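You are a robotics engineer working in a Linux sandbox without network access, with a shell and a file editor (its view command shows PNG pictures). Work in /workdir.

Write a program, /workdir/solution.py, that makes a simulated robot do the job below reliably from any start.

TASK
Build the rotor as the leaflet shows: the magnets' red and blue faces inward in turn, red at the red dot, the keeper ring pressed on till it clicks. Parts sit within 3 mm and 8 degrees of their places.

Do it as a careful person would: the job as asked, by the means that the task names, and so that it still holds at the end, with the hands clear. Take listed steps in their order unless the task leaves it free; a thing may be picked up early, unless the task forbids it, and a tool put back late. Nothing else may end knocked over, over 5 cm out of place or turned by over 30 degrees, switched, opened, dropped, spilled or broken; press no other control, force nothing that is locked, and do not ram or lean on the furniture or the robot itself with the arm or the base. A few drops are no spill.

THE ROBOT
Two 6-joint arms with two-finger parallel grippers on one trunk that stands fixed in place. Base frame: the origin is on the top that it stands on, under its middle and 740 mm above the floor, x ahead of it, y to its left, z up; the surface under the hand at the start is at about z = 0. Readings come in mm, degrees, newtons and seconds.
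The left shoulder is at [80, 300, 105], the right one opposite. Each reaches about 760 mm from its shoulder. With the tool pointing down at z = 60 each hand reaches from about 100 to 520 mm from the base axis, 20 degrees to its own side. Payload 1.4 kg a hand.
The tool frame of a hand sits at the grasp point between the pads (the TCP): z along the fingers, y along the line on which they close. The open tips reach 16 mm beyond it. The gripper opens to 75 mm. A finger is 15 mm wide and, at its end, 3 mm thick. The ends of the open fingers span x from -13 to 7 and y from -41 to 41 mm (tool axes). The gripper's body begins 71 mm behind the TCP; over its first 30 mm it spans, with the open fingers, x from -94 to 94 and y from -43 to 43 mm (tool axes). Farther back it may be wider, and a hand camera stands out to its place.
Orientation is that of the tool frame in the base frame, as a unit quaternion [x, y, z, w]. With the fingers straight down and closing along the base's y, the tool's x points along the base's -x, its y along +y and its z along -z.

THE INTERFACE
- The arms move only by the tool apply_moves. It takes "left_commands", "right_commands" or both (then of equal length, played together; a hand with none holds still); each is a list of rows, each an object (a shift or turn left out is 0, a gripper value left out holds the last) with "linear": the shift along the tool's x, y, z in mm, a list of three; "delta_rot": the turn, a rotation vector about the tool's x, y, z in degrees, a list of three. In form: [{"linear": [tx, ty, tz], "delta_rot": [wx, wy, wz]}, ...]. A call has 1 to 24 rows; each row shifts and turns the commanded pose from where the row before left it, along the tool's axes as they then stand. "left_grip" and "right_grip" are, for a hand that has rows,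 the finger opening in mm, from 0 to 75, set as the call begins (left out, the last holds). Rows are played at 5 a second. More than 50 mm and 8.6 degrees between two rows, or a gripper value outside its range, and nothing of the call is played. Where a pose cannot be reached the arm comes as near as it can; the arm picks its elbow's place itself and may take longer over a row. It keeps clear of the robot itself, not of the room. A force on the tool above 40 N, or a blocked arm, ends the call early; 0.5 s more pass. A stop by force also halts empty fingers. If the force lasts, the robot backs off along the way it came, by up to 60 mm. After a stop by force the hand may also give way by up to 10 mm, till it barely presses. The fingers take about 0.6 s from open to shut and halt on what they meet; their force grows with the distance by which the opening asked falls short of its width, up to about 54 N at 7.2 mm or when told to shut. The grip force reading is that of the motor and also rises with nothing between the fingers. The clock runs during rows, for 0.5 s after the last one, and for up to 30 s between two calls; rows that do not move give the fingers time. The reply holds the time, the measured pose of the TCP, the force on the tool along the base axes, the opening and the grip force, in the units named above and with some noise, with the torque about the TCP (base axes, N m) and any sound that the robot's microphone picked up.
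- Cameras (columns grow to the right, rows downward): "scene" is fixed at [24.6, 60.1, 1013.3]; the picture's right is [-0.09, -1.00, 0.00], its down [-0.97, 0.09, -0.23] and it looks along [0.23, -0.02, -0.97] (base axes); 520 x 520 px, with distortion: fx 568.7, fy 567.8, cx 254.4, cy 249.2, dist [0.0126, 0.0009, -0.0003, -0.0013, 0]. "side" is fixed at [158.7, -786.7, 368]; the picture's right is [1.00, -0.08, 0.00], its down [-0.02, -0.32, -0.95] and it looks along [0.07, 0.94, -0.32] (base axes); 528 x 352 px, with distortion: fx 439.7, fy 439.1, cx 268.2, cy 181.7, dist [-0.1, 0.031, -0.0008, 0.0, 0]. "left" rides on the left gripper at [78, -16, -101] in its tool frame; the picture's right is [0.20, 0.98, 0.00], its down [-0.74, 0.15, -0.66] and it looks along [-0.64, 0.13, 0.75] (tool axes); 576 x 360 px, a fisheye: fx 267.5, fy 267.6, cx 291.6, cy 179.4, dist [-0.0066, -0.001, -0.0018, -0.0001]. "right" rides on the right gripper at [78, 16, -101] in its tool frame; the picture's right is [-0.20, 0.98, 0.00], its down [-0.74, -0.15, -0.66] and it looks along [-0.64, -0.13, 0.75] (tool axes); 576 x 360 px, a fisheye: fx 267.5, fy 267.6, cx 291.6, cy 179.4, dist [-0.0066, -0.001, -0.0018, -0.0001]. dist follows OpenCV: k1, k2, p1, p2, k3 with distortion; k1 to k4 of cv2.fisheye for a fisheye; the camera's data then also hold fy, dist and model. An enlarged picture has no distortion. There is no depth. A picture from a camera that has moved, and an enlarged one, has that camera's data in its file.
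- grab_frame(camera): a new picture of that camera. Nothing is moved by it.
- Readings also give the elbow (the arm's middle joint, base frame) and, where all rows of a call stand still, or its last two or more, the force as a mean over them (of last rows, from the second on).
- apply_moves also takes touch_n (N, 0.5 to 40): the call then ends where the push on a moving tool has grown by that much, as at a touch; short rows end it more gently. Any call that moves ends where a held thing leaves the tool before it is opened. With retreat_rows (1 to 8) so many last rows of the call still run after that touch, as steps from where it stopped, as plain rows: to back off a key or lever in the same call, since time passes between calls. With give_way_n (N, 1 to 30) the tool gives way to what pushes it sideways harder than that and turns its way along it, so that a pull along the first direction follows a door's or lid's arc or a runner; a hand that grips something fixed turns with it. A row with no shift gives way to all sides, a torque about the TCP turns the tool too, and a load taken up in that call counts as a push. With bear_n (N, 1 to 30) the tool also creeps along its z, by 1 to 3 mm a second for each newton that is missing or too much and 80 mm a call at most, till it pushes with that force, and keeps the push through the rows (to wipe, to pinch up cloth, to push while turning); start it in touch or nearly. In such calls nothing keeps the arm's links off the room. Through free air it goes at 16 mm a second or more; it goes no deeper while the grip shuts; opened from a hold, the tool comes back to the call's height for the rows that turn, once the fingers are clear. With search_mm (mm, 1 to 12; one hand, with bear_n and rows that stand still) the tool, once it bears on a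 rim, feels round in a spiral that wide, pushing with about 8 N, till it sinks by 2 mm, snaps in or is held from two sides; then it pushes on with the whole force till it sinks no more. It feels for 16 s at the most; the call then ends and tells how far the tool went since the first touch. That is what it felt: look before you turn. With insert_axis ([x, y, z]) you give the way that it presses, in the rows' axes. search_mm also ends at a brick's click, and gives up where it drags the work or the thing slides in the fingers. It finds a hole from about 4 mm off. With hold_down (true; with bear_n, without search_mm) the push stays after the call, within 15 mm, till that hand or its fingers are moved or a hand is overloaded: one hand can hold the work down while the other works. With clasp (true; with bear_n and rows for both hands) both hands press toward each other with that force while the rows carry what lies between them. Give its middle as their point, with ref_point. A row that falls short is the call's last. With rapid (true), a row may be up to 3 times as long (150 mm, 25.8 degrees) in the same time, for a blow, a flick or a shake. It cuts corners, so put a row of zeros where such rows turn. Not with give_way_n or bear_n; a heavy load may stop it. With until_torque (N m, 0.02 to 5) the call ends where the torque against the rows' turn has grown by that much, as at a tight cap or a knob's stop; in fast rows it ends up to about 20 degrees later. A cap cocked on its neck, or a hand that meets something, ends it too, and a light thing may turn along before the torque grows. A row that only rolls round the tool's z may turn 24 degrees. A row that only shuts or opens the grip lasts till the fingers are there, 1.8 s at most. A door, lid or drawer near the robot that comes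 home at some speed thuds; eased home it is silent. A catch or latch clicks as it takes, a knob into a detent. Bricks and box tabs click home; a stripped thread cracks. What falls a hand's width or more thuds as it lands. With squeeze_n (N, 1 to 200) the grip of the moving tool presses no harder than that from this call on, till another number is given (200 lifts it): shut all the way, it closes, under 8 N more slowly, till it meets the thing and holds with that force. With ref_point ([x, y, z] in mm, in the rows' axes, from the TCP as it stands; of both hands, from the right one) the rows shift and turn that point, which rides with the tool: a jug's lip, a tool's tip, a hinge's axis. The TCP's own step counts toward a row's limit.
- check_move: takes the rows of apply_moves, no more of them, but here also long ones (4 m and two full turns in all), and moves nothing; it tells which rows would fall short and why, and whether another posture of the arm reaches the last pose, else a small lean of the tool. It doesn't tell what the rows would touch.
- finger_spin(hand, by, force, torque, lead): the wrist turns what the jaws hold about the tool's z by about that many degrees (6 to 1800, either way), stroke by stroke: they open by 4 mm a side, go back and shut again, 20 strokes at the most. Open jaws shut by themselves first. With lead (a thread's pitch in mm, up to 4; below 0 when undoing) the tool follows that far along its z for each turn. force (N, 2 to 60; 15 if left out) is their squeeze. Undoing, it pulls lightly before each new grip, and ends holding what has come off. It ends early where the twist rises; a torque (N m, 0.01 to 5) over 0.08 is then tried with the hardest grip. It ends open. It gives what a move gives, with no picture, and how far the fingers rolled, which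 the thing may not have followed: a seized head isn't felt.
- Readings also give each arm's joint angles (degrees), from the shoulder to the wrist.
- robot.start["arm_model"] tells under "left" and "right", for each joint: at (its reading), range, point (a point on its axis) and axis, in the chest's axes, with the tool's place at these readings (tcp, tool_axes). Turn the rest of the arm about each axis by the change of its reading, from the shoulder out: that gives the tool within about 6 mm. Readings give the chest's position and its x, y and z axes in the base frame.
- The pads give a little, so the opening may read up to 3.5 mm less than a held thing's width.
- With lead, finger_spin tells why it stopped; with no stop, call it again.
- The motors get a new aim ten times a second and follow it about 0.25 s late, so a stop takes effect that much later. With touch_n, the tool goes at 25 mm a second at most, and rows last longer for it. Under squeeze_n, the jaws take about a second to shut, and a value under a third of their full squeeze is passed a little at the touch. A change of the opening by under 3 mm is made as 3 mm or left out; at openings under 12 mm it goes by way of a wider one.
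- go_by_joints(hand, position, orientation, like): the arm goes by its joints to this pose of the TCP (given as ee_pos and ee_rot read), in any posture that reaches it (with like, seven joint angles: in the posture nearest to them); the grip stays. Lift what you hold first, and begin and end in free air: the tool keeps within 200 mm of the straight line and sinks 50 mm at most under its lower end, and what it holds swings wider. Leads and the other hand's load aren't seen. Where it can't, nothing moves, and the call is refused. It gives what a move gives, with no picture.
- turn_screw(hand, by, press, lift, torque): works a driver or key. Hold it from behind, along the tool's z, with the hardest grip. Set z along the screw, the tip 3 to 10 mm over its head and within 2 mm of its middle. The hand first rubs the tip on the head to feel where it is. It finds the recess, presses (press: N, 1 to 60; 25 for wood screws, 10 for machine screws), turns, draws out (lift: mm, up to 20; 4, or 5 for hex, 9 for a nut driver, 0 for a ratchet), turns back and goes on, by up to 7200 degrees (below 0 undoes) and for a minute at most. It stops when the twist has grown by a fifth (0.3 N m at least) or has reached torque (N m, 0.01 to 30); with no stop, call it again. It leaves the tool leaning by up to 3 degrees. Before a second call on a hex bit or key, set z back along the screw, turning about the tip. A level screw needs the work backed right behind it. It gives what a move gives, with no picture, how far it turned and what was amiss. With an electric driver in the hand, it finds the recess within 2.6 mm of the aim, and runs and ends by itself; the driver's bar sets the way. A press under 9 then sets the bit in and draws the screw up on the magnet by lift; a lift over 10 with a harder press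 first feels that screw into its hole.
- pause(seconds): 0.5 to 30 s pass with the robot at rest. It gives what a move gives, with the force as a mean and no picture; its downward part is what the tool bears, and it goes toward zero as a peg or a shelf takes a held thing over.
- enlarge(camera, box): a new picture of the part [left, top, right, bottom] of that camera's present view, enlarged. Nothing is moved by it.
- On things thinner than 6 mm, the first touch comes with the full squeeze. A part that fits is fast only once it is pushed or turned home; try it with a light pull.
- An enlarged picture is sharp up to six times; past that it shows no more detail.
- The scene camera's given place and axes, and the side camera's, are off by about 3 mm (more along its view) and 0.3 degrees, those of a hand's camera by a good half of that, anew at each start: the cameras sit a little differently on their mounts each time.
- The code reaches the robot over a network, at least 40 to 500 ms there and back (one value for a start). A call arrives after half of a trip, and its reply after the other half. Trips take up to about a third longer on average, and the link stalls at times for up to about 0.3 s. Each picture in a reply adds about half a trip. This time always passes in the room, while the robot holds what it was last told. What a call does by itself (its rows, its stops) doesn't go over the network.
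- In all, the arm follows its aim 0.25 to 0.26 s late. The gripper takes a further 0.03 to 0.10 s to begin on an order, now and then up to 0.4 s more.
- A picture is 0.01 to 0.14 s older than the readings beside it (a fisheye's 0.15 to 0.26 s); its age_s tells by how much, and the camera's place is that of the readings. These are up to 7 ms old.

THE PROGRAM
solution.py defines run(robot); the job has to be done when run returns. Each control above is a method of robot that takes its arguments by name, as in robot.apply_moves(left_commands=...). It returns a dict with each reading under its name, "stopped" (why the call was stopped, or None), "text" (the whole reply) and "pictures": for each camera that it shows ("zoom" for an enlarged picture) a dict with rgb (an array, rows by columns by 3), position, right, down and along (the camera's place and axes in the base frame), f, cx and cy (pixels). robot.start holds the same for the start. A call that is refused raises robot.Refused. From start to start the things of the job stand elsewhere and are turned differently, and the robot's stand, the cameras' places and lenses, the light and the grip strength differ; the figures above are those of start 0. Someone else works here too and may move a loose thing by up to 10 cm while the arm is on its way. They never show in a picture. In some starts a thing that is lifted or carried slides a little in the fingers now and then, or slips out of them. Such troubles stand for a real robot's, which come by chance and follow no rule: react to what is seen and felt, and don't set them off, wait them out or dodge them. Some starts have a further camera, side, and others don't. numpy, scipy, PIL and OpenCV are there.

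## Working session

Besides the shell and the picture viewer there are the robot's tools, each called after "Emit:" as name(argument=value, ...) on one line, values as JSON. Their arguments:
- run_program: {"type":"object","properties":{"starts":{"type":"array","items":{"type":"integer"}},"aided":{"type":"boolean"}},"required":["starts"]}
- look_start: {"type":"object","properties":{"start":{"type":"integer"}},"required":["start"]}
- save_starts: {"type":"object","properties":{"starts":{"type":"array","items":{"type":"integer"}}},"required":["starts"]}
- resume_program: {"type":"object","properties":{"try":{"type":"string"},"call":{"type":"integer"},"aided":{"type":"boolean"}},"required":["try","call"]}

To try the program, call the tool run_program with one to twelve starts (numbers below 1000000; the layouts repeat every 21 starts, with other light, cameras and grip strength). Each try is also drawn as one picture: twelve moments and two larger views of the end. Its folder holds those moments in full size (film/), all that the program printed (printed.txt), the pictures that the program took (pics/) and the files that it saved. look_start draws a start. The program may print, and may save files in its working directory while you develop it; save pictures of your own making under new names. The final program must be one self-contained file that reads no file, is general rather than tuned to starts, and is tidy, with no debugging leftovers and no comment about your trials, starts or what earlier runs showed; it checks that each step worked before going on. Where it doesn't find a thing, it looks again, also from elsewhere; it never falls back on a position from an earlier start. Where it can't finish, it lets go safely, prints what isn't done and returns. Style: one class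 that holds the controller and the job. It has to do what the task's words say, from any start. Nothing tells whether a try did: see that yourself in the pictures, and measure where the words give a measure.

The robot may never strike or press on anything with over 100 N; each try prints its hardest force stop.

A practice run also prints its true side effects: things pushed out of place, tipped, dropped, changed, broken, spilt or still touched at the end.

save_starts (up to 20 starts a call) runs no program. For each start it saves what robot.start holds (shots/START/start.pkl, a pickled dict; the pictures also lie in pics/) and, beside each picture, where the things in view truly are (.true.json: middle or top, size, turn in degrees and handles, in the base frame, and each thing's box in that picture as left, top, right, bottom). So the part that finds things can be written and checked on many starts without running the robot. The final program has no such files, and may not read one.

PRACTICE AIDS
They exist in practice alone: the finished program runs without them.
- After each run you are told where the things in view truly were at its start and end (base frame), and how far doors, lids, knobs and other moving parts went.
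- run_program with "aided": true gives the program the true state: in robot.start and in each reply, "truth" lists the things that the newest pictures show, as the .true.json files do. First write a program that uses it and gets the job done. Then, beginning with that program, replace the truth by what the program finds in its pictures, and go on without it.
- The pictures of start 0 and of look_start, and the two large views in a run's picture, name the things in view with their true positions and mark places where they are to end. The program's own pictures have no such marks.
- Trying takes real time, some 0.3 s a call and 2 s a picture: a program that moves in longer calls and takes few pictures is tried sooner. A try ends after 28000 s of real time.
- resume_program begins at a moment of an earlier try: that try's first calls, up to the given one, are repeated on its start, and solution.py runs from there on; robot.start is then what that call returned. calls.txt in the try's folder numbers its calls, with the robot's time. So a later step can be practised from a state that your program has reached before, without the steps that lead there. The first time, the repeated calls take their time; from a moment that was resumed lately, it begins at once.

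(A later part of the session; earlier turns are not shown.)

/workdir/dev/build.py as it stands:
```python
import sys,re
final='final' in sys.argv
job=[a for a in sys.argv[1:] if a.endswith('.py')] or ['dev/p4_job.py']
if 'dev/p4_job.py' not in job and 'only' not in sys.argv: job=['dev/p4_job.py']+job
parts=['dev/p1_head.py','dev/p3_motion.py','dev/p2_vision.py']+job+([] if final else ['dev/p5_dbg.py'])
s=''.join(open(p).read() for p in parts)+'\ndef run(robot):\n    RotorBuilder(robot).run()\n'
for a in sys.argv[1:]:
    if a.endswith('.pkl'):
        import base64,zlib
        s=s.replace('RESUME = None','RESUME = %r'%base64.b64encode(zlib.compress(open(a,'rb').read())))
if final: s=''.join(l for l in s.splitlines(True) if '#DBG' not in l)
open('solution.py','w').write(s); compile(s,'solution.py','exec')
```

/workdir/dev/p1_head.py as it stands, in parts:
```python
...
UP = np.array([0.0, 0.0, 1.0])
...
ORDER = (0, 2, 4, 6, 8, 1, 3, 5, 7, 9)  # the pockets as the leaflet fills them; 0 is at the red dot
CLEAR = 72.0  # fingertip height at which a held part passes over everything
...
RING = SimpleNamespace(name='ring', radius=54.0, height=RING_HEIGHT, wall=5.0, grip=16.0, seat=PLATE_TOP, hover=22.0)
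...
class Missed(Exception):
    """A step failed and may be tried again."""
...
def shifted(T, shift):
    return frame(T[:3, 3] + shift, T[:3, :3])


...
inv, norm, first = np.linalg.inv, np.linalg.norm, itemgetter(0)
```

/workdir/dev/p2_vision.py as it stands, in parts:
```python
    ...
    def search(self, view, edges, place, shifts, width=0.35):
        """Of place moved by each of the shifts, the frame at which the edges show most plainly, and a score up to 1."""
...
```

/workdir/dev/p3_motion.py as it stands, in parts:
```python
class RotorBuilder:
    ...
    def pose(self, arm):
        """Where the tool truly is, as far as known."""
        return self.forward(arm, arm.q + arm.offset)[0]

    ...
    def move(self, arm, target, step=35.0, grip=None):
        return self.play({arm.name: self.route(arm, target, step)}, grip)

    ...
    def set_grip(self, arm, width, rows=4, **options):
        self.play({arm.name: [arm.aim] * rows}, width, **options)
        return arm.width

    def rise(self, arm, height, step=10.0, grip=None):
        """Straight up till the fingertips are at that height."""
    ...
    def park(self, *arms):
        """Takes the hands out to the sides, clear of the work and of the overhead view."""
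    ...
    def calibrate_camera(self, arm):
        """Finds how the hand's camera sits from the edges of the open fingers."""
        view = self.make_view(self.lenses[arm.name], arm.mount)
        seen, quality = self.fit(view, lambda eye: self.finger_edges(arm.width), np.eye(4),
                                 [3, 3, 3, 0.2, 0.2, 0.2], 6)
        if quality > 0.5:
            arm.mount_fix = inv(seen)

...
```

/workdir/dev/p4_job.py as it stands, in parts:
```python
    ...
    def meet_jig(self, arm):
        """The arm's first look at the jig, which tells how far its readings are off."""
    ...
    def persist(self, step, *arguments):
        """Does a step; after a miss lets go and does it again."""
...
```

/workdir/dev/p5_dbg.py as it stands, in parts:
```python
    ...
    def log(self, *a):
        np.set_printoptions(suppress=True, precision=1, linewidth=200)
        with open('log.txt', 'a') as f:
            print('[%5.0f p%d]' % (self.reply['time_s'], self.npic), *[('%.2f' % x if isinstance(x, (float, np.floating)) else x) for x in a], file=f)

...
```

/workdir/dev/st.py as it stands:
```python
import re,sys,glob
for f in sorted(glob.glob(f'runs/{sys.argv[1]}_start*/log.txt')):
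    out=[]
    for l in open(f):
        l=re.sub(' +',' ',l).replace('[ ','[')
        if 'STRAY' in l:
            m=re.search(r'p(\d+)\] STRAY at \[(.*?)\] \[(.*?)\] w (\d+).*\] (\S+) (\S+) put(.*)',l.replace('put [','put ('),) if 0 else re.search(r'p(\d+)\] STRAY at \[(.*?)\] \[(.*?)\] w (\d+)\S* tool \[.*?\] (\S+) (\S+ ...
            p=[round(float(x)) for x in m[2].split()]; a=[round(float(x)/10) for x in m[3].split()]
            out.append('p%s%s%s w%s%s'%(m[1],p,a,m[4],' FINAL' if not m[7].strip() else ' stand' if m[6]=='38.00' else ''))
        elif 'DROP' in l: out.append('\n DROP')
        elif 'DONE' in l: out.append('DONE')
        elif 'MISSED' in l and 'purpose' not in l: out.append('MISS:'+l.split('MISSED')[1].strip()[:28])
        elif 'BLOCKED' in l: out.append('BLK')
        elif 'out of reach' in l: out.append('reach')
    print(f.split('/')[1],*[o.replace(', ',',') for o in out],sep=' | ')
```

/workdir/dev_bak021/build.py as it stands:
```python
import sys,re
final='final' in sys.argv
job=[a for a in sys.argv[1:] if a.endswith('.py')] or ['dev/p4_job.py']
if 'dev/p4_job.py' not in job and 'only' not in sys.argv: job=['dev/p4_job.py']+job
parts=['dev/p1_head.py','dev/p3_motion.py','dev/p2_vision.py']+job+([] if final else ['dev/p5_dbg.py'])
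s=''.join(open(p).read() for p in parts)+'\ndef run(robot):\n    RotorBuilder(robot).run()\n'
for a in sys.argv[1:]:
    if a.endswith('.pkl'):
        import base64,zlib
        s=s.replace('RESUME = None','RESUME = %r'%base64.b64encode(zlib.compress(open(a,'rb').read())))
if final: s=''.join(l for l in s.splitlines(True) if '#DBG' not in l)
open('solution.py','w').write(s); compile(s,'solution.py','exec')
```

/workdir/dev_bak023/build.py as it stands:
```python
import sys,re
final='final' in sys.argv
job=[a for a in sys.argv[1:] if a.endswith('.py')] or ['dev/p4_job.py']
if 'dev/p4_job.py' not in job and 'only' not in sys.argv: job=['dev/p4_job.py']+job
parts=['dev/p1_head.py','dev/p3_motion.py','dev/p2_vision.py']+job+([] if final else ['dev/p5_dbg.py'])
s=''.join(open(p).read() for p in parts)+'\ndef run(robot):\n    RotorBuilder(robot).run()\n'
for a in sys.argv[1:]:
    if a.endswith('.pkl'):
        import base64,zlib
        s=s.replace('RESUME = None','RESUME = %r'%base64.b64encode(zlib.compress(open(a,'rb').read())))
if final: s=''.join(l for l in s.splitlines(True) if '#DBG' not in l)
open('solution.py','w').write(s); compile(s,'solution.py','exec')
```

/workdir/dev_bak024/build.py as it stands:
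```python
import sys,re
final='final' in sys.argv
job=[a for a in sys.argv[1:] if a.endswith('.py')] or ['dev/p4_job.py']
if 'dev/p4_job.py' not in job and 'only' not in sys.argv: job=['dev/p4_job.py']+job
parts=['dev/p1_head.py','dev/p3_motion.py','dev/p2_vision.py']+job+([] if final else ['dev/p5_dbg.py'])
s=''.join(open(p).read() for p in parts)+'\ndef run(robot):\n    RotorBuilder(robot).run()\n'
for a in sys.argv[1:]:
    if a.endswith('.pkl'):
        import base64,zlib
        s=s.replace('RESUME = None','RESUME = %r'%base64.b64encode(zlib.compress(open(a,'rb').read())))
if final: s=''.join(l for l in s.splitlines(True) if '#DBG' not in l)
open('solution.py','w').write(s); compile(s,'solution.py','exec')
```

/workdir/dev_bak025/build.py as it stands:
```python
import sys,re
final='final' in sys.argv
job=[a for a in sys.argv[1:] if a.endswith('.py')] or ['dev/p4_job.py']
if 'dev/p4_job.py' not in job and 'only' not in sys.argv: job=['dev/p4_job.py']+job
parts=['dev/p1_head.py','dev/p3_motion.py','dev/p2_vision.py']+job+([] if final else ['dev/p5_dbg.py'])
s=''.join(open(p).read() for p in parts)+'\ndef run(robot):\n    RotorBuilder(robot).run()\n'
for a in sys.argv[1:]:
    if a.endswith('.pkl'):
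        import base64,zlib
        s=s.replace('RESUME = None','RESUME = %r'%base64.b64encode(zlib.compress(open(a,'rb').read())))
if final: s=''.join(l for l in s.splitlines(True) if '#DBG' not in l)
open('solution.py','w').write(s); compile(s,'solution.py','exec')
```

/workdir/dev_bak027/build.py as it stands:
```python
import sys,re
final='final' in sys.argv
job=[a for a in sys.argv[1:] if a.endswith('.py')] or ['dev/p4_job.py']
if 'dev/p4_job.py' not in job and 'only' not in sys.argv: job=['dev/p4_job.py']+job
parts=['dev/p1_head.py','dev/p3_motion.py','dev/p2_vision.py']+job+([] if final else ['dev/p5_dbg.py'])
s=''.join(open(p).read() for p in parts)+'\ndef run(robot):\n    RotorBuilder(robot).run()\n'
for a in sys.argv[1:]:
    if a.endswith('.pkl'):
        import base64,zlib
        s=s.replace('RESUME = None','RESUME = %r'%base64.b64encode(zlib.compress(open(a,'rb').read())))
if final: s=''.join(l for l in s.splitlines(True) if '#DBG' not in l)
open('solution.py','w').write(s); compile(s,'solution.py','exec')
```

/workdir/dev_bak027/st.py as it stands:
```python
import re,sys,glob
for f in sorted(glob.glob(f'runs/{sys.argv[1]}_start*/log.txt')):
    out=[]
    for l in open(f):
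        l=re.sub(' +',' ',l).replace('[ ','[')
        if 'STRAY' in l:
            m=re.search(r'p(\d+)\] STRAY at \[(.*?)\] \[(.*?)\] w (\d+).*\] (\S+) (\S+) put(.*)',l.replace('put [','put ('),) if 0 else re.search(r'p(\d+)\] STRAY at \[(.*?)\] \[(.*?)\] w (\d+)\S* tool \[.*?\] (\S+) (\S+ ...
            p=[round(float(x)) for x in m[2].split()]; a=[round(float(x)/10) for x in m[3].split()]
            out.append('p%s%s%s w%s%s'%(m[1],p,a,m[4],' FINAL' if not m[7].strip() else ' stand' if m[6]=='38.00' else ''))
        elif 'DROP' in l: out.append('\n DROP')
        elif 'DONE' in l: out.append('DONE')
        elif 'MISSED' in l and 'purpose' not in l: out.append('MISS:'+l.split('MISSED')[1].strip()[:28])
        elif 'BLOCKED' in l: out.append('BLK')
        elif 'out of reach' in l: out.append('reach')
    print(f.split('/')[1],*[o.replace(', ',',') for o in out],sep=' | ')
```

View /workdir/dev/m.png

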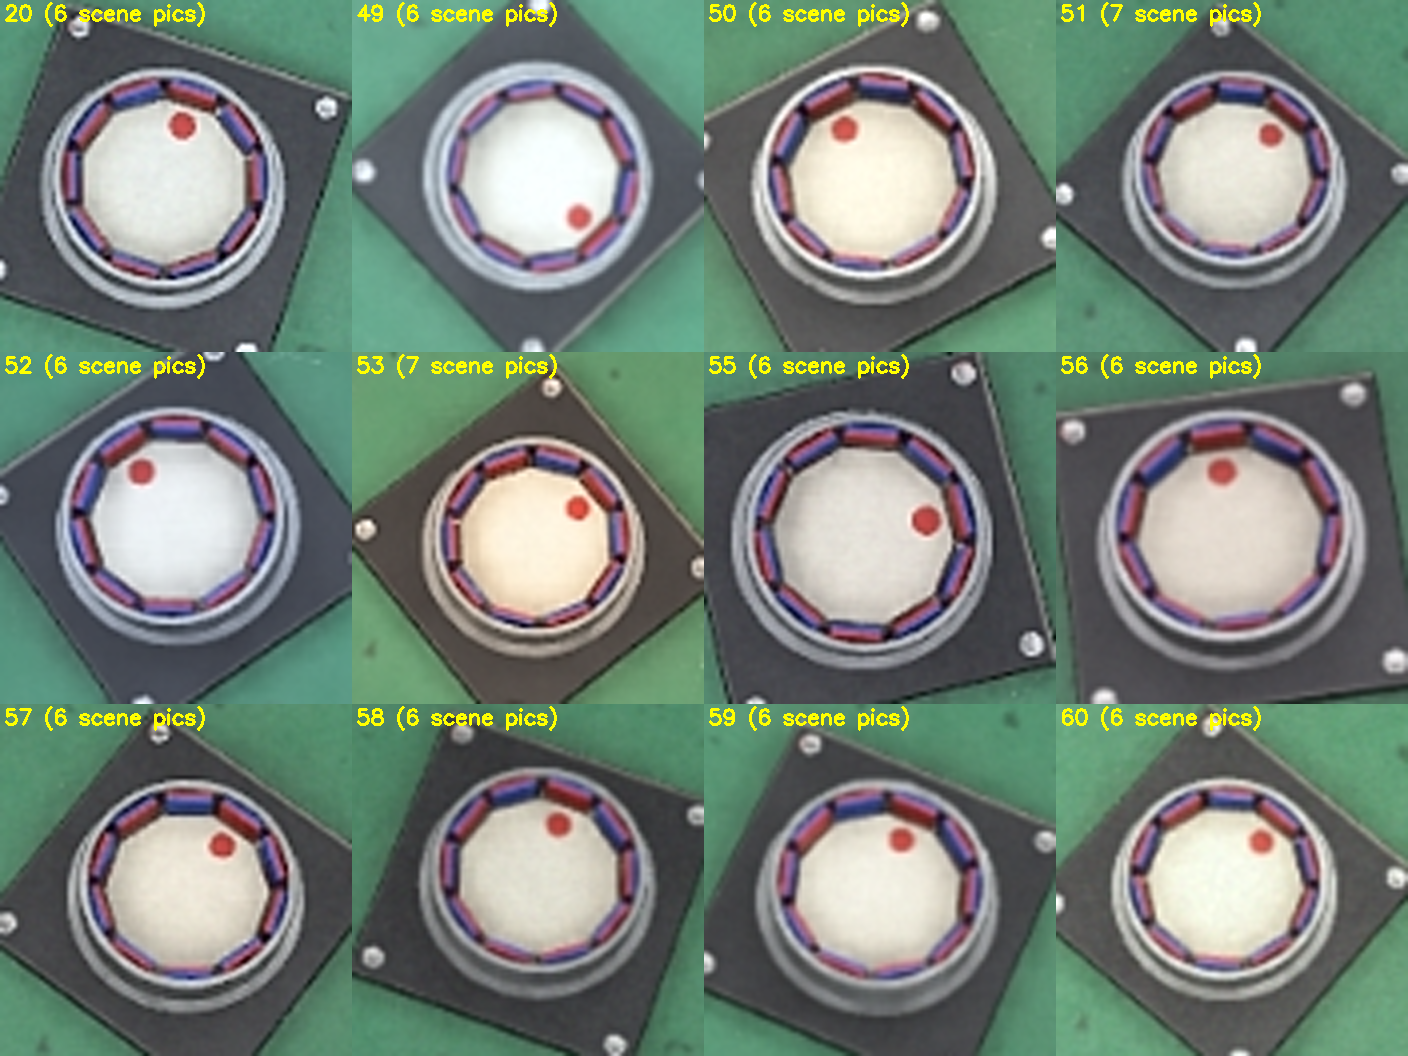

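View /workdir/runs/029_start60/film.png

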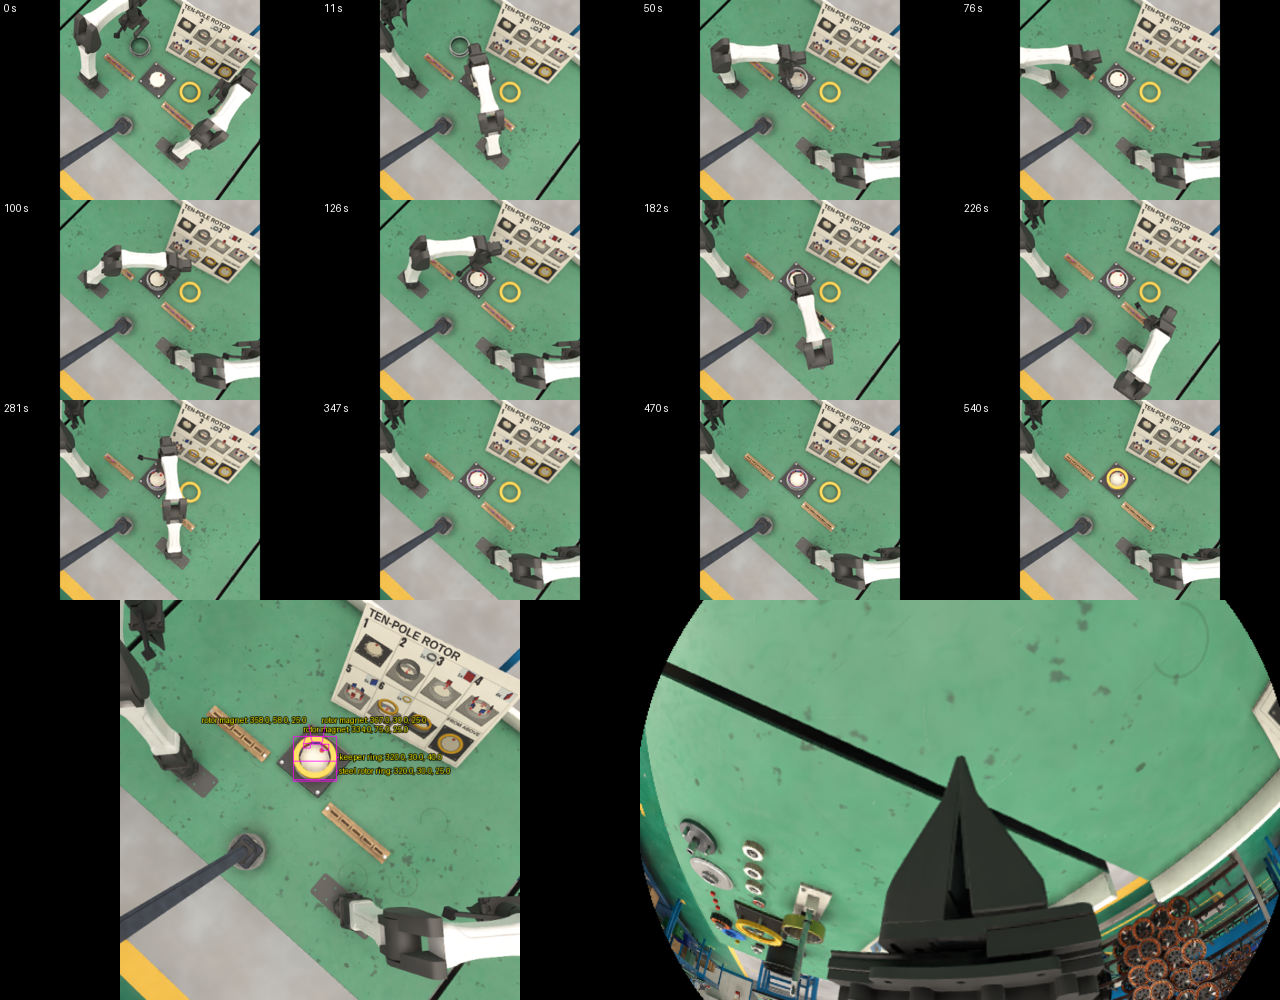

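```bash
cd /workdir && for s in 51 53; do ls runs/029_start$s/pics/*_scene.png | xargs -n1 basename | tr '\n' ' '; echo; done
python3 - <<'E'
import glob,os,cv2,numpy as np
rows=[]
for s in (51,53):
    P=sorted(glob.glob(f'runs/029_start{s}/pics/*.png'))
    sc=[p for p in P if 'scene' in p]
    i=P.index(sc[4]); j=P.index(sc[5])
    if j-i>12: i,j=P.index(sc[5]),P.index(sc[6])
    seq=P[i:j+1]; print(s,[os.path.basename(p) for p in seq])
    seq=seq[:1]+seq[1:-1][-2:]+seq[-1:]
    t=[]
    for p in seq:
        im=cv2.imread(p); im=cv2.resize(im,(int(im.shape[1]*340/im.shape[0]),340)); cv2.putText(im,f'{s} '+os.path.basename(p),(4,20),0,0.6,(0,255,255),2); t.append(im)
    r=np.hstack(t); rows.append(np.pad(r,((0,0),(0,1800-r.shape[1]),(0,0))))
cv2.imwrite('dev/m.png',np.vstack(rows))
for s in (20,49,50,51,52,53,55,56,57,58,59,60):
    P=[os.path.basename(p)[4:-4] for p in sorted(glob.glob(f'runs/029_start{s}/pics/*.png'))]
    print(s,''.join(x[0] if x!='side' else '' for x in P))
E
```

```text
000_scene.png 002_scene.png 004_scene.png 006_scene.png 016_scene.png 027_scene.png 368_scene.png 
000_scene.png 002_scene.png 004_scene.png 006_scene.png 017_scene.png 024_scene.png 408_scene.png 
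51 ['016_scene.png', '019_left.png', '021_left.png', '027_scene.png']
53 ['017_scene.png', '020_left.png', '024_scene.png']
20 lrsszszszrlslllllllllzlzlllzllzlzlllzllzlzlllzrrzrzrzrzrrrzllzlzlzllllzrrzrzrzrzrzrzrrrzllzlzlzlllzrrzrzrzrrrzrrzrzrrrzrrzrzrzrzrrrzsrrrrrrrrrrllll
49 lrsszszszrlslllllllllzlzlzlzlllzllzlzlllzllzlzlzlzlllzrrzrzrrrzrrzrzrzrzrzrrrzllzlzlzlzlllzllzlzlzlllzrrzrzrrrzrrzrzrzrrrzllzlzlllzsrrrrrrrll
50 lrsszszszrlsllllllrrzrzrzrzrrzrzrrrzllzlzlllzllzlzlzlllzllzlzllllzllzlzlzlllzrrzrzrzrzrzrrrzllzlzlllzrrzrzrrrzrrzrzrzrzrzrzrrrzrrzrzrzrrrzsrrrrrrrlll
51 lrsszszszrlsllsllllllllzlzlzllllzllzlzllllzllzlzlzlllzrrzrzrzrzrrrzrrzrzrrrrzllzlzllllzllzlzlllzrrzrzrrrzrrzrzrrrzllzlzllllzsrrrrrrrlll
52 lrsszszszrlsllllllllllzlzlzlzlzlllzllzlzlllzllzlzlzlzlllzrrzrzrzrrrrzrrzrzrzrzrrrrzllzlzlzlzlllzllzlzlllzrrzrzrzrrrzrrzrzrzrrrzllzlzlllzsrrrrrrrrrrll
53 lrsszszszrlslsllllllllllzlzllllzllzlzlzlllzllzlzlzlllzrrzrzrzrzrzrrrzrrzrzrzrzrrrzrrzrzrzrzrrrzllzlzlllzrrzrzrrrzrrzrzrzrrrzllzlzlllzsrrrrrrrrrrll
55 lrsszszszrlslllllllllllzlzlzllllzllzlzlzllzlzlllzllzlzlllzrrzrzrzrrrrzrrzrzrrrzllzlzlzlzlllzllzlzlllzrrzrzrzrrrzrrzrzrrrzllzlzlzlzlllzsrrrrrrrrrrll
56 lrsszszszrlsllllllllllzlzlllzllzlzlzlzlllzllzlzlllzrrzrzrzrrrzrrzrzrzrrrzllzlzlllzllzlzlllzrrzrzrzrrrzrrzrzrzrrrzllzlzlllzsrrrrrrrlll
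57 lrsszszszrlsllllllllllzlzlzlllzllzlzlllzllzlzlllzrrzrzrrrzrrzrzrzrrrrzllzlzlzlzlllzllzlzlzlllzrrzrzrzrrrzrrzrzrzrrrzllzlzlzlllzsrrrrrrrllll
58 lrsszszszrlsllllllllrrzrzrzrrrzllzlzlzlzlllzllzlzlzlllzrrzrzrzrzrrrzrrzrzrzrzrrrrzllzlzlllzllzlzllllzrrzrzrzrrrzrrzrzrrrzllzlzlzlzlzlllzsrrrrrrrll
59 lrsszszszrlslllllllllllzlzlllzllzlzlllzllzlzlllzrrzrzrzrzrzrrrzrrzrzrrrzllzlzlzlzlllzllzlzllllzrrzrzrrrzrrzrzrrrzllzlzlzlllzsrrrrrrrrrrll
60 lrsszszszrlslllllllllzlzlzlllzllzlzlllzllzlzlllzrrzrzrrrzrrzrzrzrzrzrrrzrrzrzrzrzrrrzllzlzlzlllzrrzrzrzrrrzrrzrzrzrrrrzllzlzlllzsrrrrrrrrrrrrll
```

View /workdir/dev/m.png

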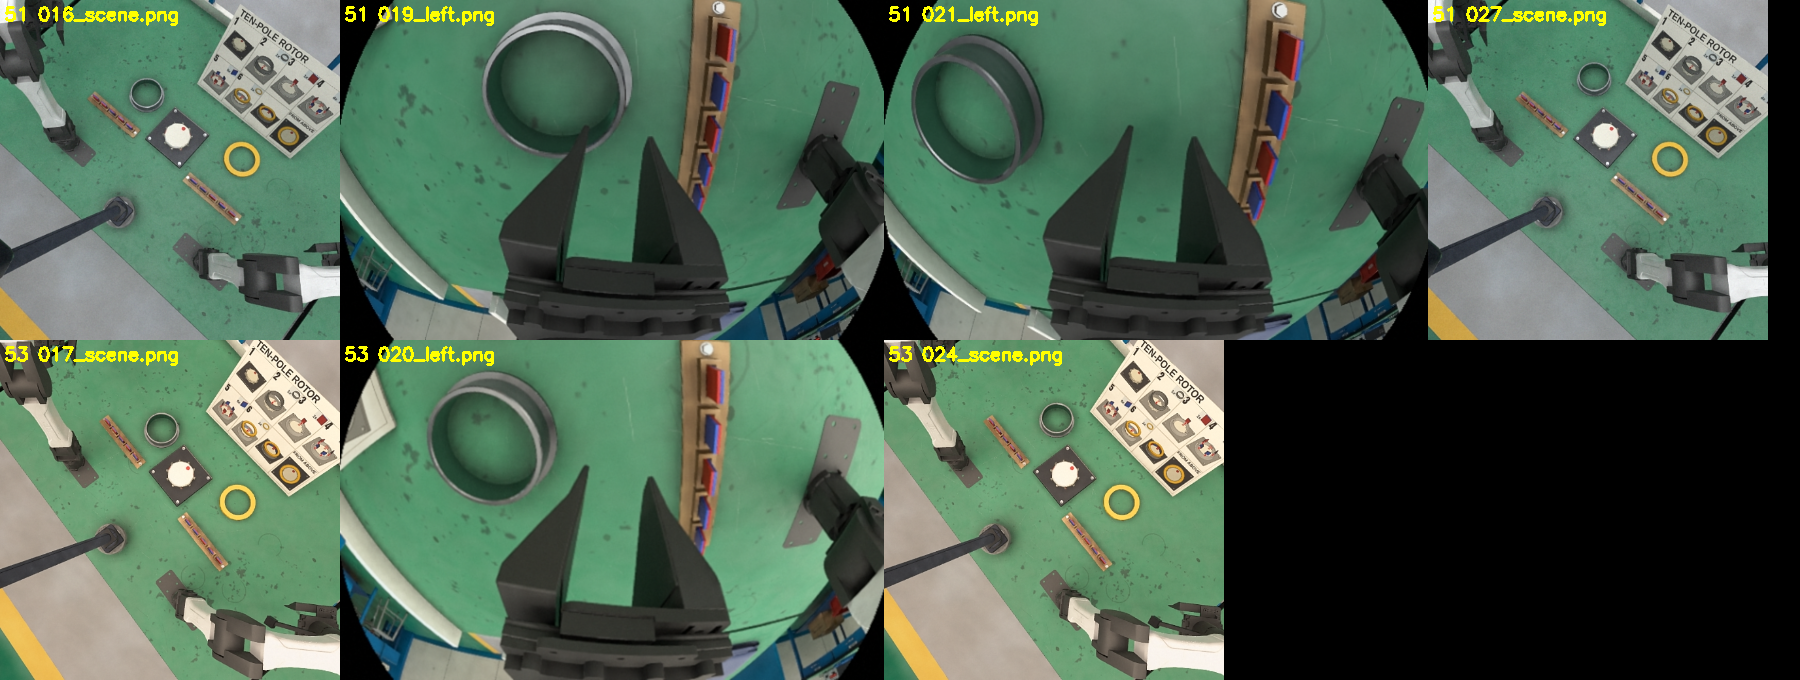

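```bash
cd /workdir && cat > dev/x7.py <<'E'

    slip = None

    def take(self, arm, where, place, grip, thickness):
        self.move(arm, place @ grip, 4)
        self.set_grip(arm, 0, 6)
        if not max(2.0, thickness - 4) < arm.width < thickness + 4:
            raise Missed('the fingers did not close on the part')
        held, arm.load = inv(self.pose(arm)) @ place, (where, self.pose(arm))
        if self.slip:
            up, self.slip = self.slip, None
            self.log('DROP', up)
            self.move(arm, shifted(self.pose(arm), UP * up), 7)
            arm.load = None
            self.set_grip(arm, 13, 2)
            raise Missed('dropped on purpose')
        self.rise(arm, CLEAR, 7)
        return held

    def run(self):
        import random
        random.seed(int(self.reply['left_ee_pos'][0] * 1000 + self.reply['right_ee_pos'][1] * 77))
        try:
            for arm in self.arms.values():
                self.calibrate_camera(arm)
            self.persist(self.find_jig)
            for side in (1, -1):
                self.persist(self.find_rack, side)
            for hand in ('right', 'left'):
                self.meet_jig(self.arms[hand])
            self.persist(self.mount, RING)
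            self.ring_on = True
            self.persist(self.plan_magnets)
            for pocket, up in zip(ORDER, (8, 18, 28, 40)):
                self.slip = up + random.uniform(-3, 3)
                self.persist(self.fit_magnet, pocket)
                self.log('DONE', pocket)
            print('Fitted.')
        except Missed as reason:
            print('Not done:', reason, self.filled)
        self.park(*self.arms.values())
E
python3 dev/build.py dev/x7.py
```

```text
(no output)
```

Emit:
run_program(starts=[3,8,14], aided=true)

```text
start 3: the program ran to its end; ended at 669 s after 376 calls; force stops 3, the hardest at 42 N; side effects: none; picture: runs/030_start3/film.png
truly, at the start (base frame, mm): steel rotor ring middle [393.0, 279.0, 15.0], turned 171.0 degrees; rotor magnet middle [235.0, 385.0, 20.0], turned -90.0 degrees; rotor magnet middle [235.0, 345.0, 20.0], turned -90.0 degrees; rotor magnet middle [235.0, 305.0, 20.0], turned 90.0 degrees; rotor magnet middle [235.0, 265.0, 20.0], turned -90.0 degrees; rotor magnet middle [235.0, 225.0, 20.0], turned 90.0 degrees; rotor magnet middle [235.0, -65.0, 20.0], turned 90.0 degrees; rotor magnet middle [235.0, -105.0, 20.0], turned 90.0 degrees; rotor magnet middle [235.0, -145.0, 20.0], turned -90.0 degrees; rotor magnet middle [235.0, -185.0, 20.0], turned 90.0 degrees; rotor magnet middle [235.0, -225.0, 20.0], turned -90.0 degrees; keeper ring middle [384.0, -113.0, 6.0], turned 59.0 degrees; leaflet middle [641.0, -6.0, 133.0], turned -81.0 degrees
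truly, at the end (base frame, mm): steel rotor ring middle [320.0, 80.0, 25.0], turned 132.0 degrees; rotor magnet middle [235.0, 385.0, 20.0], turned -90.0 degrees; rotor magnet middle [235.0, 345.0, 20.0], turned -90.0 degrees; rotor magnet middle [235.0, 305.0, 20.0], turned 90.0 degrees; rotor magnet middle [361.0, 254.0, 3.0], turned 179.0 degrees; rotor magnet middle [367.0, 80.0, 25.0], turned 91.0 degrees; rotor magnet middle [235.0, -65.0, 20.0], turned 90.0 degrees; rotor magnet middle [235.0, -105.0, 20.0], turned 90.0 degrees; rotor magnet middle [235.0, -145.0, 20.0], turned -90.0 degrees; rotor magnet middle [235.0, -185.0, 20.0], turned 90.0 degrees; rotor magnet middle [235.0, -225.0, 20.0], turned -90.0 degrees; keeper ring middle [384.0, -113.0, 6.0], turned 59.0 degrees; long axle middle [235.0, -915.0, 101.0], turned -90.0 degrees
Not done: the fingers did not close on the part {0}

start 8: the program ran to its end; ended at 393 s after 247 calls; force stops 0; side effects: none; picture: runs/030_start8/film.png
truly, at the start (base frame, mm): steel rotor ring middle [388.0, 207.0, 15.0], turned 104.0 degrees; rotor magnet middle [235.0, 285.0, 20.0], turned -90.0 degrees; rotor magnet middle [235.0, 245.0, 20.0], turned -90.0 degrees; rotor magnet middle [235.0, 205.0, 20.0], turned 90.0 degrees; rotor magnet middle [235.0, 165.0, 20.0], turned -90.0 degrees; rotor magnet middle [235.0, 125.0, 20.0], turned 90.0 degrees; rotor magnet middle [235.0, -165.0, 20.0], turned 90.0 degrees; rotor magnet middle [235.0, -205.0, 20.0], turned 90.0 degrees; rotor magnet middle [235.0, -245.0, 20.0], turned -90.0 degrees; rotor magnet middle [235.0, -285.0, 20.0], turned 90.0 degrees; rotor magnet middle [235.0, -325.0, 20.0], turned -90.0 degrees;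 keeper ring middle [356.0, -275.0, 6.0], turned 137.0 degrees; leaflet middle [577.0, -160.0, 133.0], turned -91.0 degrees
truly, at the end (base frame, mm): steel rotor ring middle [320.0, -20.0, 25.0], turned 77.0 degrees; rotor magnet middle [235.0, 285.0, 20.0], turned -90.0 degrees; rotor magnet middle [235.0, 245.0, 20.0], turned -90.0 degrees; rotor magnet middle [235.0, 205.0, 20.0], turned 90.0 degrees; rotor magnet middle [235.0, 166.0, 20.0], turned -90.0 degrees; rotor magnet middle [235.0, 125.0, 20.0], turned 90.0 degrees; rotor magnet middle [235.0, -165.0, 20.0], turned 90.0 degrees; rotor magnet middle [235.0, -205.0, 20.0], turned 90.0 degrees; rotor magnet middle [235.0, -245.0, 20.0], turned -90.0 degrees; rotor magnet middle [235.0, -285.0, 20.0], turned 90.0 degrees; rotor magnet middle [367.0, -20.0, 25.0], turned -90.0 degrees; keeper ring middle [356.0, -275.0, 6.0], turned 137.0 degrees
Not done: the fingers did not close on the part {0}

start 14: the program ran to its end; ended at 320 s after 197 calls; force stops 0; side effects: none; picture: runs/030_start14/film.png
truly, at the start (base frame, mm): steel rotor ring middle [379.0, 267.0, 15.0], turned -133.0 degrees; rotor magnet middle [235.0, 335.0, 20.0], turned -90.0 degrees; rotor magnet middle [235.0, 295.0, 20.0], turned -90.0 degrees; rotor magnet middle [235.0, 255.0, 20.0], turned 90.0 degrees; rotor magnet middle [235.0, 215.0, 20.0], turned -90.0 degrees; rotor magnet middle [235.0, 175.0, 20.0], turned 90.0 degrees; rotor magnet middle [235.0, -115.0, 20.0], turned 90.0 degrees; rotor magnet middle [235.0, -155.0, 20.0], turned 90.0 degrees; rotor magnet middle [235.0, -195.0, 20.0], turned -90.0 degrees; rotor magnet middle [235.0, -235.0, 20.0], turned 90.0 degrees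; rotor magnet middle [235.0, -275.0, 20.0], turned -90.0 degrees; keeper ring middle [387.0, -170.0, 6.0], turned -154.0 degrees; leaflet middle [628.0, -91.0, 133.0], turned -87.0 degrees
truly, at the end (base frame, mm): steel rotor ring middle [320.0, 30.0, 25.0], turned -170.0 degrees; rotor magnet middle [235.0, 335.0, 20.0], turned -90.0 degrees; rotor magnet middle [235.0, 295.0, 20.0], turned -90.0 degrees; rotor magnet middle [235.0, 255.0, 20.0], turned 90.0 degrees; rotor magnet middle [235.0, 215.0, 20.0], turned -90.0 degrees; rotor magnet middle [235.0, 174.0, 20.0], turned 90.0 degrees; rotor magnet middle [235.0, -115.0, 20.0], turned 90.0 degrees; rotor magnet middle [235.0, -155.0, 20.0], turned 90.0 degrees; rotor magnet middle [235.0, -195.0, 20.0], turned -90.0 degrees; rotor magnet middle [235.0, -235.0, 20.0], turned 90.0 degrees; rotor magnet middle [235.0, -275.0, 20.0], turned -90.0 degrees; keeper ring middle [387.0, -170.0, 6.0], turned -154.0 degrees; long axle middle [235.0, -965.0, 101.0], turned -90.0 degrees
Not done: the fingers did not close on the part set()
```

```bash
cd /workdir && python3 dev/st.py 030; cp final_029.py solution.py; md5sum solution.py
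```

```text
030_start14 | 
 DROP | p32[234,170,33][5,8,2] w30 | MISS:the fingers did not close on | p43[232,179,34][0,6,-8] w5 | MISS:the fingers did not close on | p54[232,179,35][0,6,-8] w5 | MISS:the fingers did not close on | p65[231,180,34][0,3,-10] w5 | MISS:the fingers did not close on | p76[232,179,34][0,6,-8] w5 | MISS:the fingers did not close on
030_start3 | 
 DROP | p27[235,231,31][0,10,0] w5 | p31[350,189,2][-10,0,0] w24 | p35[361,216,2][-10,0,0] w24 stand | p39[360,216,15][0,0,10] w5 FINAL | DONE | 
 DROP | p60[232,268,39][0,7,7] w5 | p64[341,245,2][-10,0,0] w24 | p68[361,259,2][-10,0,0] w24 stand | MISS:the fingers did not close on | p77[360,257,2][-10,0,0] w24 stand | MISS:the fingers did not close on | p86[360,257,2][-10,0,0] w24 stand | MISS:the fingers did not close on | p95[361,257,2][-10,0,0] w24 stand | MISS:the fingers did not close on | p104[361,257,2][-10,0,0] w24 stand | MISS:the fingers did not close on
030_start8 | 
 DROP | p26[249,-333,40][0,0,10] w5 FINAL | DONE | 
 DROP | p50[228,163,39][0,2,10] w5 | MISS:the fingers did not close on | p61[230,158,36][0,0,10] w5 FINAL | MISS:the fingers did not close on | p71[232,178,29][-4,9,-1] w30 | MISS:the fingers did not close on | p80[235,162,31][4,9,0] w30 | MISS:the fingers did not close on | p91[229,164,34][0,10,3] w5 | MISS:the fingers did not close on
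f35d1973ef3aedc79214d99887546c15  solution.py
```

```bash
cd /workdir && awk '/p68\] STRAY/,/p77\] STRAY/' runs/030_start3/log.txt | grep -E " mv l| seek|STRAY|regis|MISS|TRUTH" | sed 's/  */ /g' | cut -c1-190 | head -12; echo; grep -E "force|blocked" runs/030_start3/log.txt | sed 's/  */ /g' | cut -c1-200; grep -B8 "p68\] STRAY" runs/030_start3/log.txt | grep -E "regis|seek|TRUTH| mv"| sed 's/  */ /g' | cut -c1-190; grep -h "TRUTH stray" runs/030_start*/log.txt | sed 's/  */ /g' | cut -c1-110 | head -14
```

```text
[ 412 p68] STRAY at [361.4 258.9 2.5] [-100. -0. -0.] w 24.00 tool [361.3 250.9 1.4] -90.29 38.00 put [326.5 252.5 20. ] 0.00 52.00
[ 419 p68] mv l 21 tip [360.8 252.5 77.9] tilt [38.1 0.1] yaw -90.0 w 38.90 F [0.1, 0.3, 1.4] 
[ 421 p68] mv l 7 tip [362.2 254.7 36. ] tilt [38.6 -0.4] yaw -91.3 w 38.90 F [1.5, 1.6, 8.6] 
[ 422 p68] mv l 3 tip [361.5 254.9 35.2] tilt [38.7 -0.2] yaw -91.1 w 38.90 F [2.8, 1.1, 11.8] 
[ 424 p68] mv l 3 tip [361.3 255.2 34.4] tilt [38.7 -0.3] yaw -91.2 w 38.90 F [2.9, 1.7, 13.6] 
[ 425 p68] mv l 3 tip [361.1 255. 34. ] tilt [38.7 -0.1] yaw -91.2 w 38.90 F [2.7, 3.3, 13.6] 
[ 426 p68] mv l 3 tip [360.9 254.7 33.7] tilt [38.7 -0.1] yaw -91.2 w 38.50 F [3.7, 2.9, 15.8] 
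[ 426 p69] seek 0.70 [358.8 250.5 -2.2] [-100. -2.5 1. ]
[ 426 p69] register [2.6 8.5 4.7] [-0. -0. -0.]
[ 428 p69] mv l 4 tip [362.5 261.9 40.2] tilt [39.7 -0.3] yaw -90.7 w 38.50 F [4.8, 6.2, 19.9] 
[ 430 p69] mv l 4 tip [361.8 261.7 41.4] tilt [40.3 -0.5] yaw -90.2 w 38.50 F [5.2, 6.6, 21.3] 
[ 432 p69] mv l 4 tip [363.1 261.5 41.8] tilt [40.6 -0.9] yaw -91.0 w 38.50 F [6.5, 4.0, 20.3] 

[ 475 p77] mv l 3 tip [354.6 261.5 33.3] tilt [42. 1.] yaw -93.4 w 38.90 F [-0.9, 0.2, 0.1] stopped in row 3 (left hand): the force on the tool passed its limit at 40 N (the readings are from after th
[ 530 p86] mv l 3 tip [353.9 261.2 32.4] tilt [41.6 1.1] yaw -93.6 w 38.90 F [0.0, -0.9, 0.2] stopped in row 3 (left hand): the force on the tool passed its limit at 40 N (the readings are from after 
[ 598 p96] mv l 12 tip [361.6 252.9 50.6] tilt [38.7 -0.7] yaw -91.9 w 38.90 F [-0.2, 1.1, 1.3] stopped in row 12 (left hand): the force on the tool passed its limit at 42 N (the readings are from aft
[ 412 p67] seek 1.00 [361.4 258.9 2.6] [-99.9 -3.4 -0.1] 1.00 [361.4 258.9 2.5] [-99.9 -3.3 -0.5]
[ 412 p67] register [-0. -0. -0.1] [-0. -0. 0.]
[ 127 p32] TRUTH stray rotor m [235.0, 174.0, 20.0] yaw 90.00 tilt 0 [5.0, 35.0]
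[ 173 p43] TRUTH stray rotor m [235.0, 174.0, 20.0] yaw 90.00 tilt 0 [5.0, 35.0]
[ 214 p54] TRUTH stray rotor m [235.0, 174.0, 20.0] yaw 90.00 tilt 0 [5.0, 35.0]
[ 258 p65] TRUTH stray rotor m [235.0, 174.0, 20.0] yaw 90.00 tilt 0 [5.0, 35.0]
[ 301 p76] TRUTH stray rotor m [235.0, 174.0, 20.0] yaw 90.00 tilt 0 [5.0, 35.0]
[ 115 p27] TRUTH stray rotor m [235.0, 226.0, 20.0] yaw 90.00 tilt 0 [5.0, 35.0]
[ 167 p31] TRUTH stray rotor m [348.0, 187.0, 3.0] yaw -91.00 tilt 90 [0.0, 5.0]
[ 206 p35] TRUTH stray rotor m [360.0, 213.0, 3.0] yaw 0.00 tilt 90 [0.0, 5.0]
[ 464 p77] TRUTH stray rotor m [361.0, 254.0, 3.0] yaw 179.00 tilt 90 [0.0, 5.0]
[ 516 p86] TRUTH stray rotor m [361.0, 254.0, 3.0] yaw 179.00 tilt 90 [0.0, 5.0]
[ 570 p95] TRUTH stray rotor m [361.0, 254.0, 3.0] yaw 179.00 tilt 90 [0.0, 5.0]
[ 626 p104] TRUTH stray rotor m [361.0, 254.0, 3.0] yaw 179.00 tilt 90 [0.0, 5.0]
[ 112 p26] TRUTH stray rotor m [235.0, -325.0, 20.0] yaw -90.00 tilt 0 [5.0, 35.0]
[ 210 p50] TRUTH stray rotor m [235.0, 166.0, 20.0] yaw -90.00 tilt 0 [5.0, 35.0]
```

```bash
cd /workdir && python3 - <<'E'
import re,glob,numpy as np
m=[]
for f in glob.glob('runs/02[34678]_start*/log.txt'):
    for l in open(f):
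        r=re.search(r'\] try \w (\d) \[(.*?)\]',l)
        if r: m.append((np.linalg.norm(np.array(r[2].split(),float)),int(r[1]),f.split('/')[1],re.sub(' +',' ',l)[:50]))
m.sort(reverse=True); print(len(m)); print(*m[:14],sep='\n')
print('main path', *[x for x in m if x[2][:3] in('023','024')][:4],sep='\n')
E
```

```text
3153
(np.float64(25.32212471338059), 0, '026_start7', '[ 197 p37] try l 0 [14.2 -6.6 19.9] bias [-0.2 0.2')
(np.float64(25.26816178513981), 1, '026_start7', '[ 198 p37] try l 1 [14.4 -7.4 19.4] bias [-0.2 0.4')
(np.float64(24.636558201177376), 2, '026_start7', '[ 200 p37] try l 2 [13.8 -8.4 18.6] bias [-0.3 0.6')
(np.float64(23.351659469939175), 3, '026_start7', '[ 201 p37] try l 3 [13.9 -7.5 17.2] bias [-0.3 0.7')
(np.float64(23.052982453470094), 4, '026_start7', '[ 202 p37] try l 4 [14.2 -7.8 16.4] bias [-0.3 0.8')
(np.float64(15.89622596719108), 0, '024_start47', '[ 60 p13] try l 0 [ -9.4 -0.7 -12.8] bias [-0. -0.')
(np.float64(14.824304368165139), 0, '023_start28', '[ 48 p11] try l 0 [ -9.4 1.2 -11.4] bias [-0.1 -0.')
(np.float64(14.436412296689229), 0, '027_start7', '[ 43 p12] try l 0 [ -9.7 1.4 -10.6] bias [ 0. -0.3')
(np.float64(14.41457595630201), 0, '023_start39', '[ 42 p11] try l 0 [-10. 1.3 -10.3] bias [ 0.1 -0.4')
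(np.float64(14.36419158880861), 0, '024_start44', '[ 45 p11] try l 0 [ -9.8 -0.2 -10.5] bias [-0. -0.')
(np.float64(14.25622670975739), 0, '028_start15', '[ 40 p12] try l 0 [ -9.2 1.4 -10.8] bias [ 0. -0.5')
(np.float64(14.145670715805595), 0, '023_start36', '[ 44 p11] try l 0 [ -9.5 1.3 -10.4] bias [ 0.1 -0.')
(np.float64(14.077286670377925), 0, '028_start6', '[ 47 p12] try l 0 [-10.2 -0.2 -9.7] bias [ 0. -0.3')
(np.float64(13.967462188959022), 0, '023_start34', '[ 45 p11] try l 0 [ -9.7 1. -10. ] bias [-0. -0.4 ')
main path
(np.float64(15.89622596719108), 0, '024_start47', '[ 60 p13] try l 0 [ -9.4 -0.7 -12.8] bias [-0. -0.')
(np.float64(14.824304368165139), 0, '023_start28', '[ 48 p11] try l 0 [ -9.4 1.2 -11.4] bias [-0.1 -0.')
(np.float64(14.41457595630201), 0, '023_start39', '[ 42 p11] try l 0 [-10. 1.3 -10.3] bias [ 0.1 -0.4')
(np.float64(14.36419158880861), 0, '024_start44', '[ 45 p11] try l 0 [ -9.8 -0.2 -10.5] bias [-0. -0.')
```

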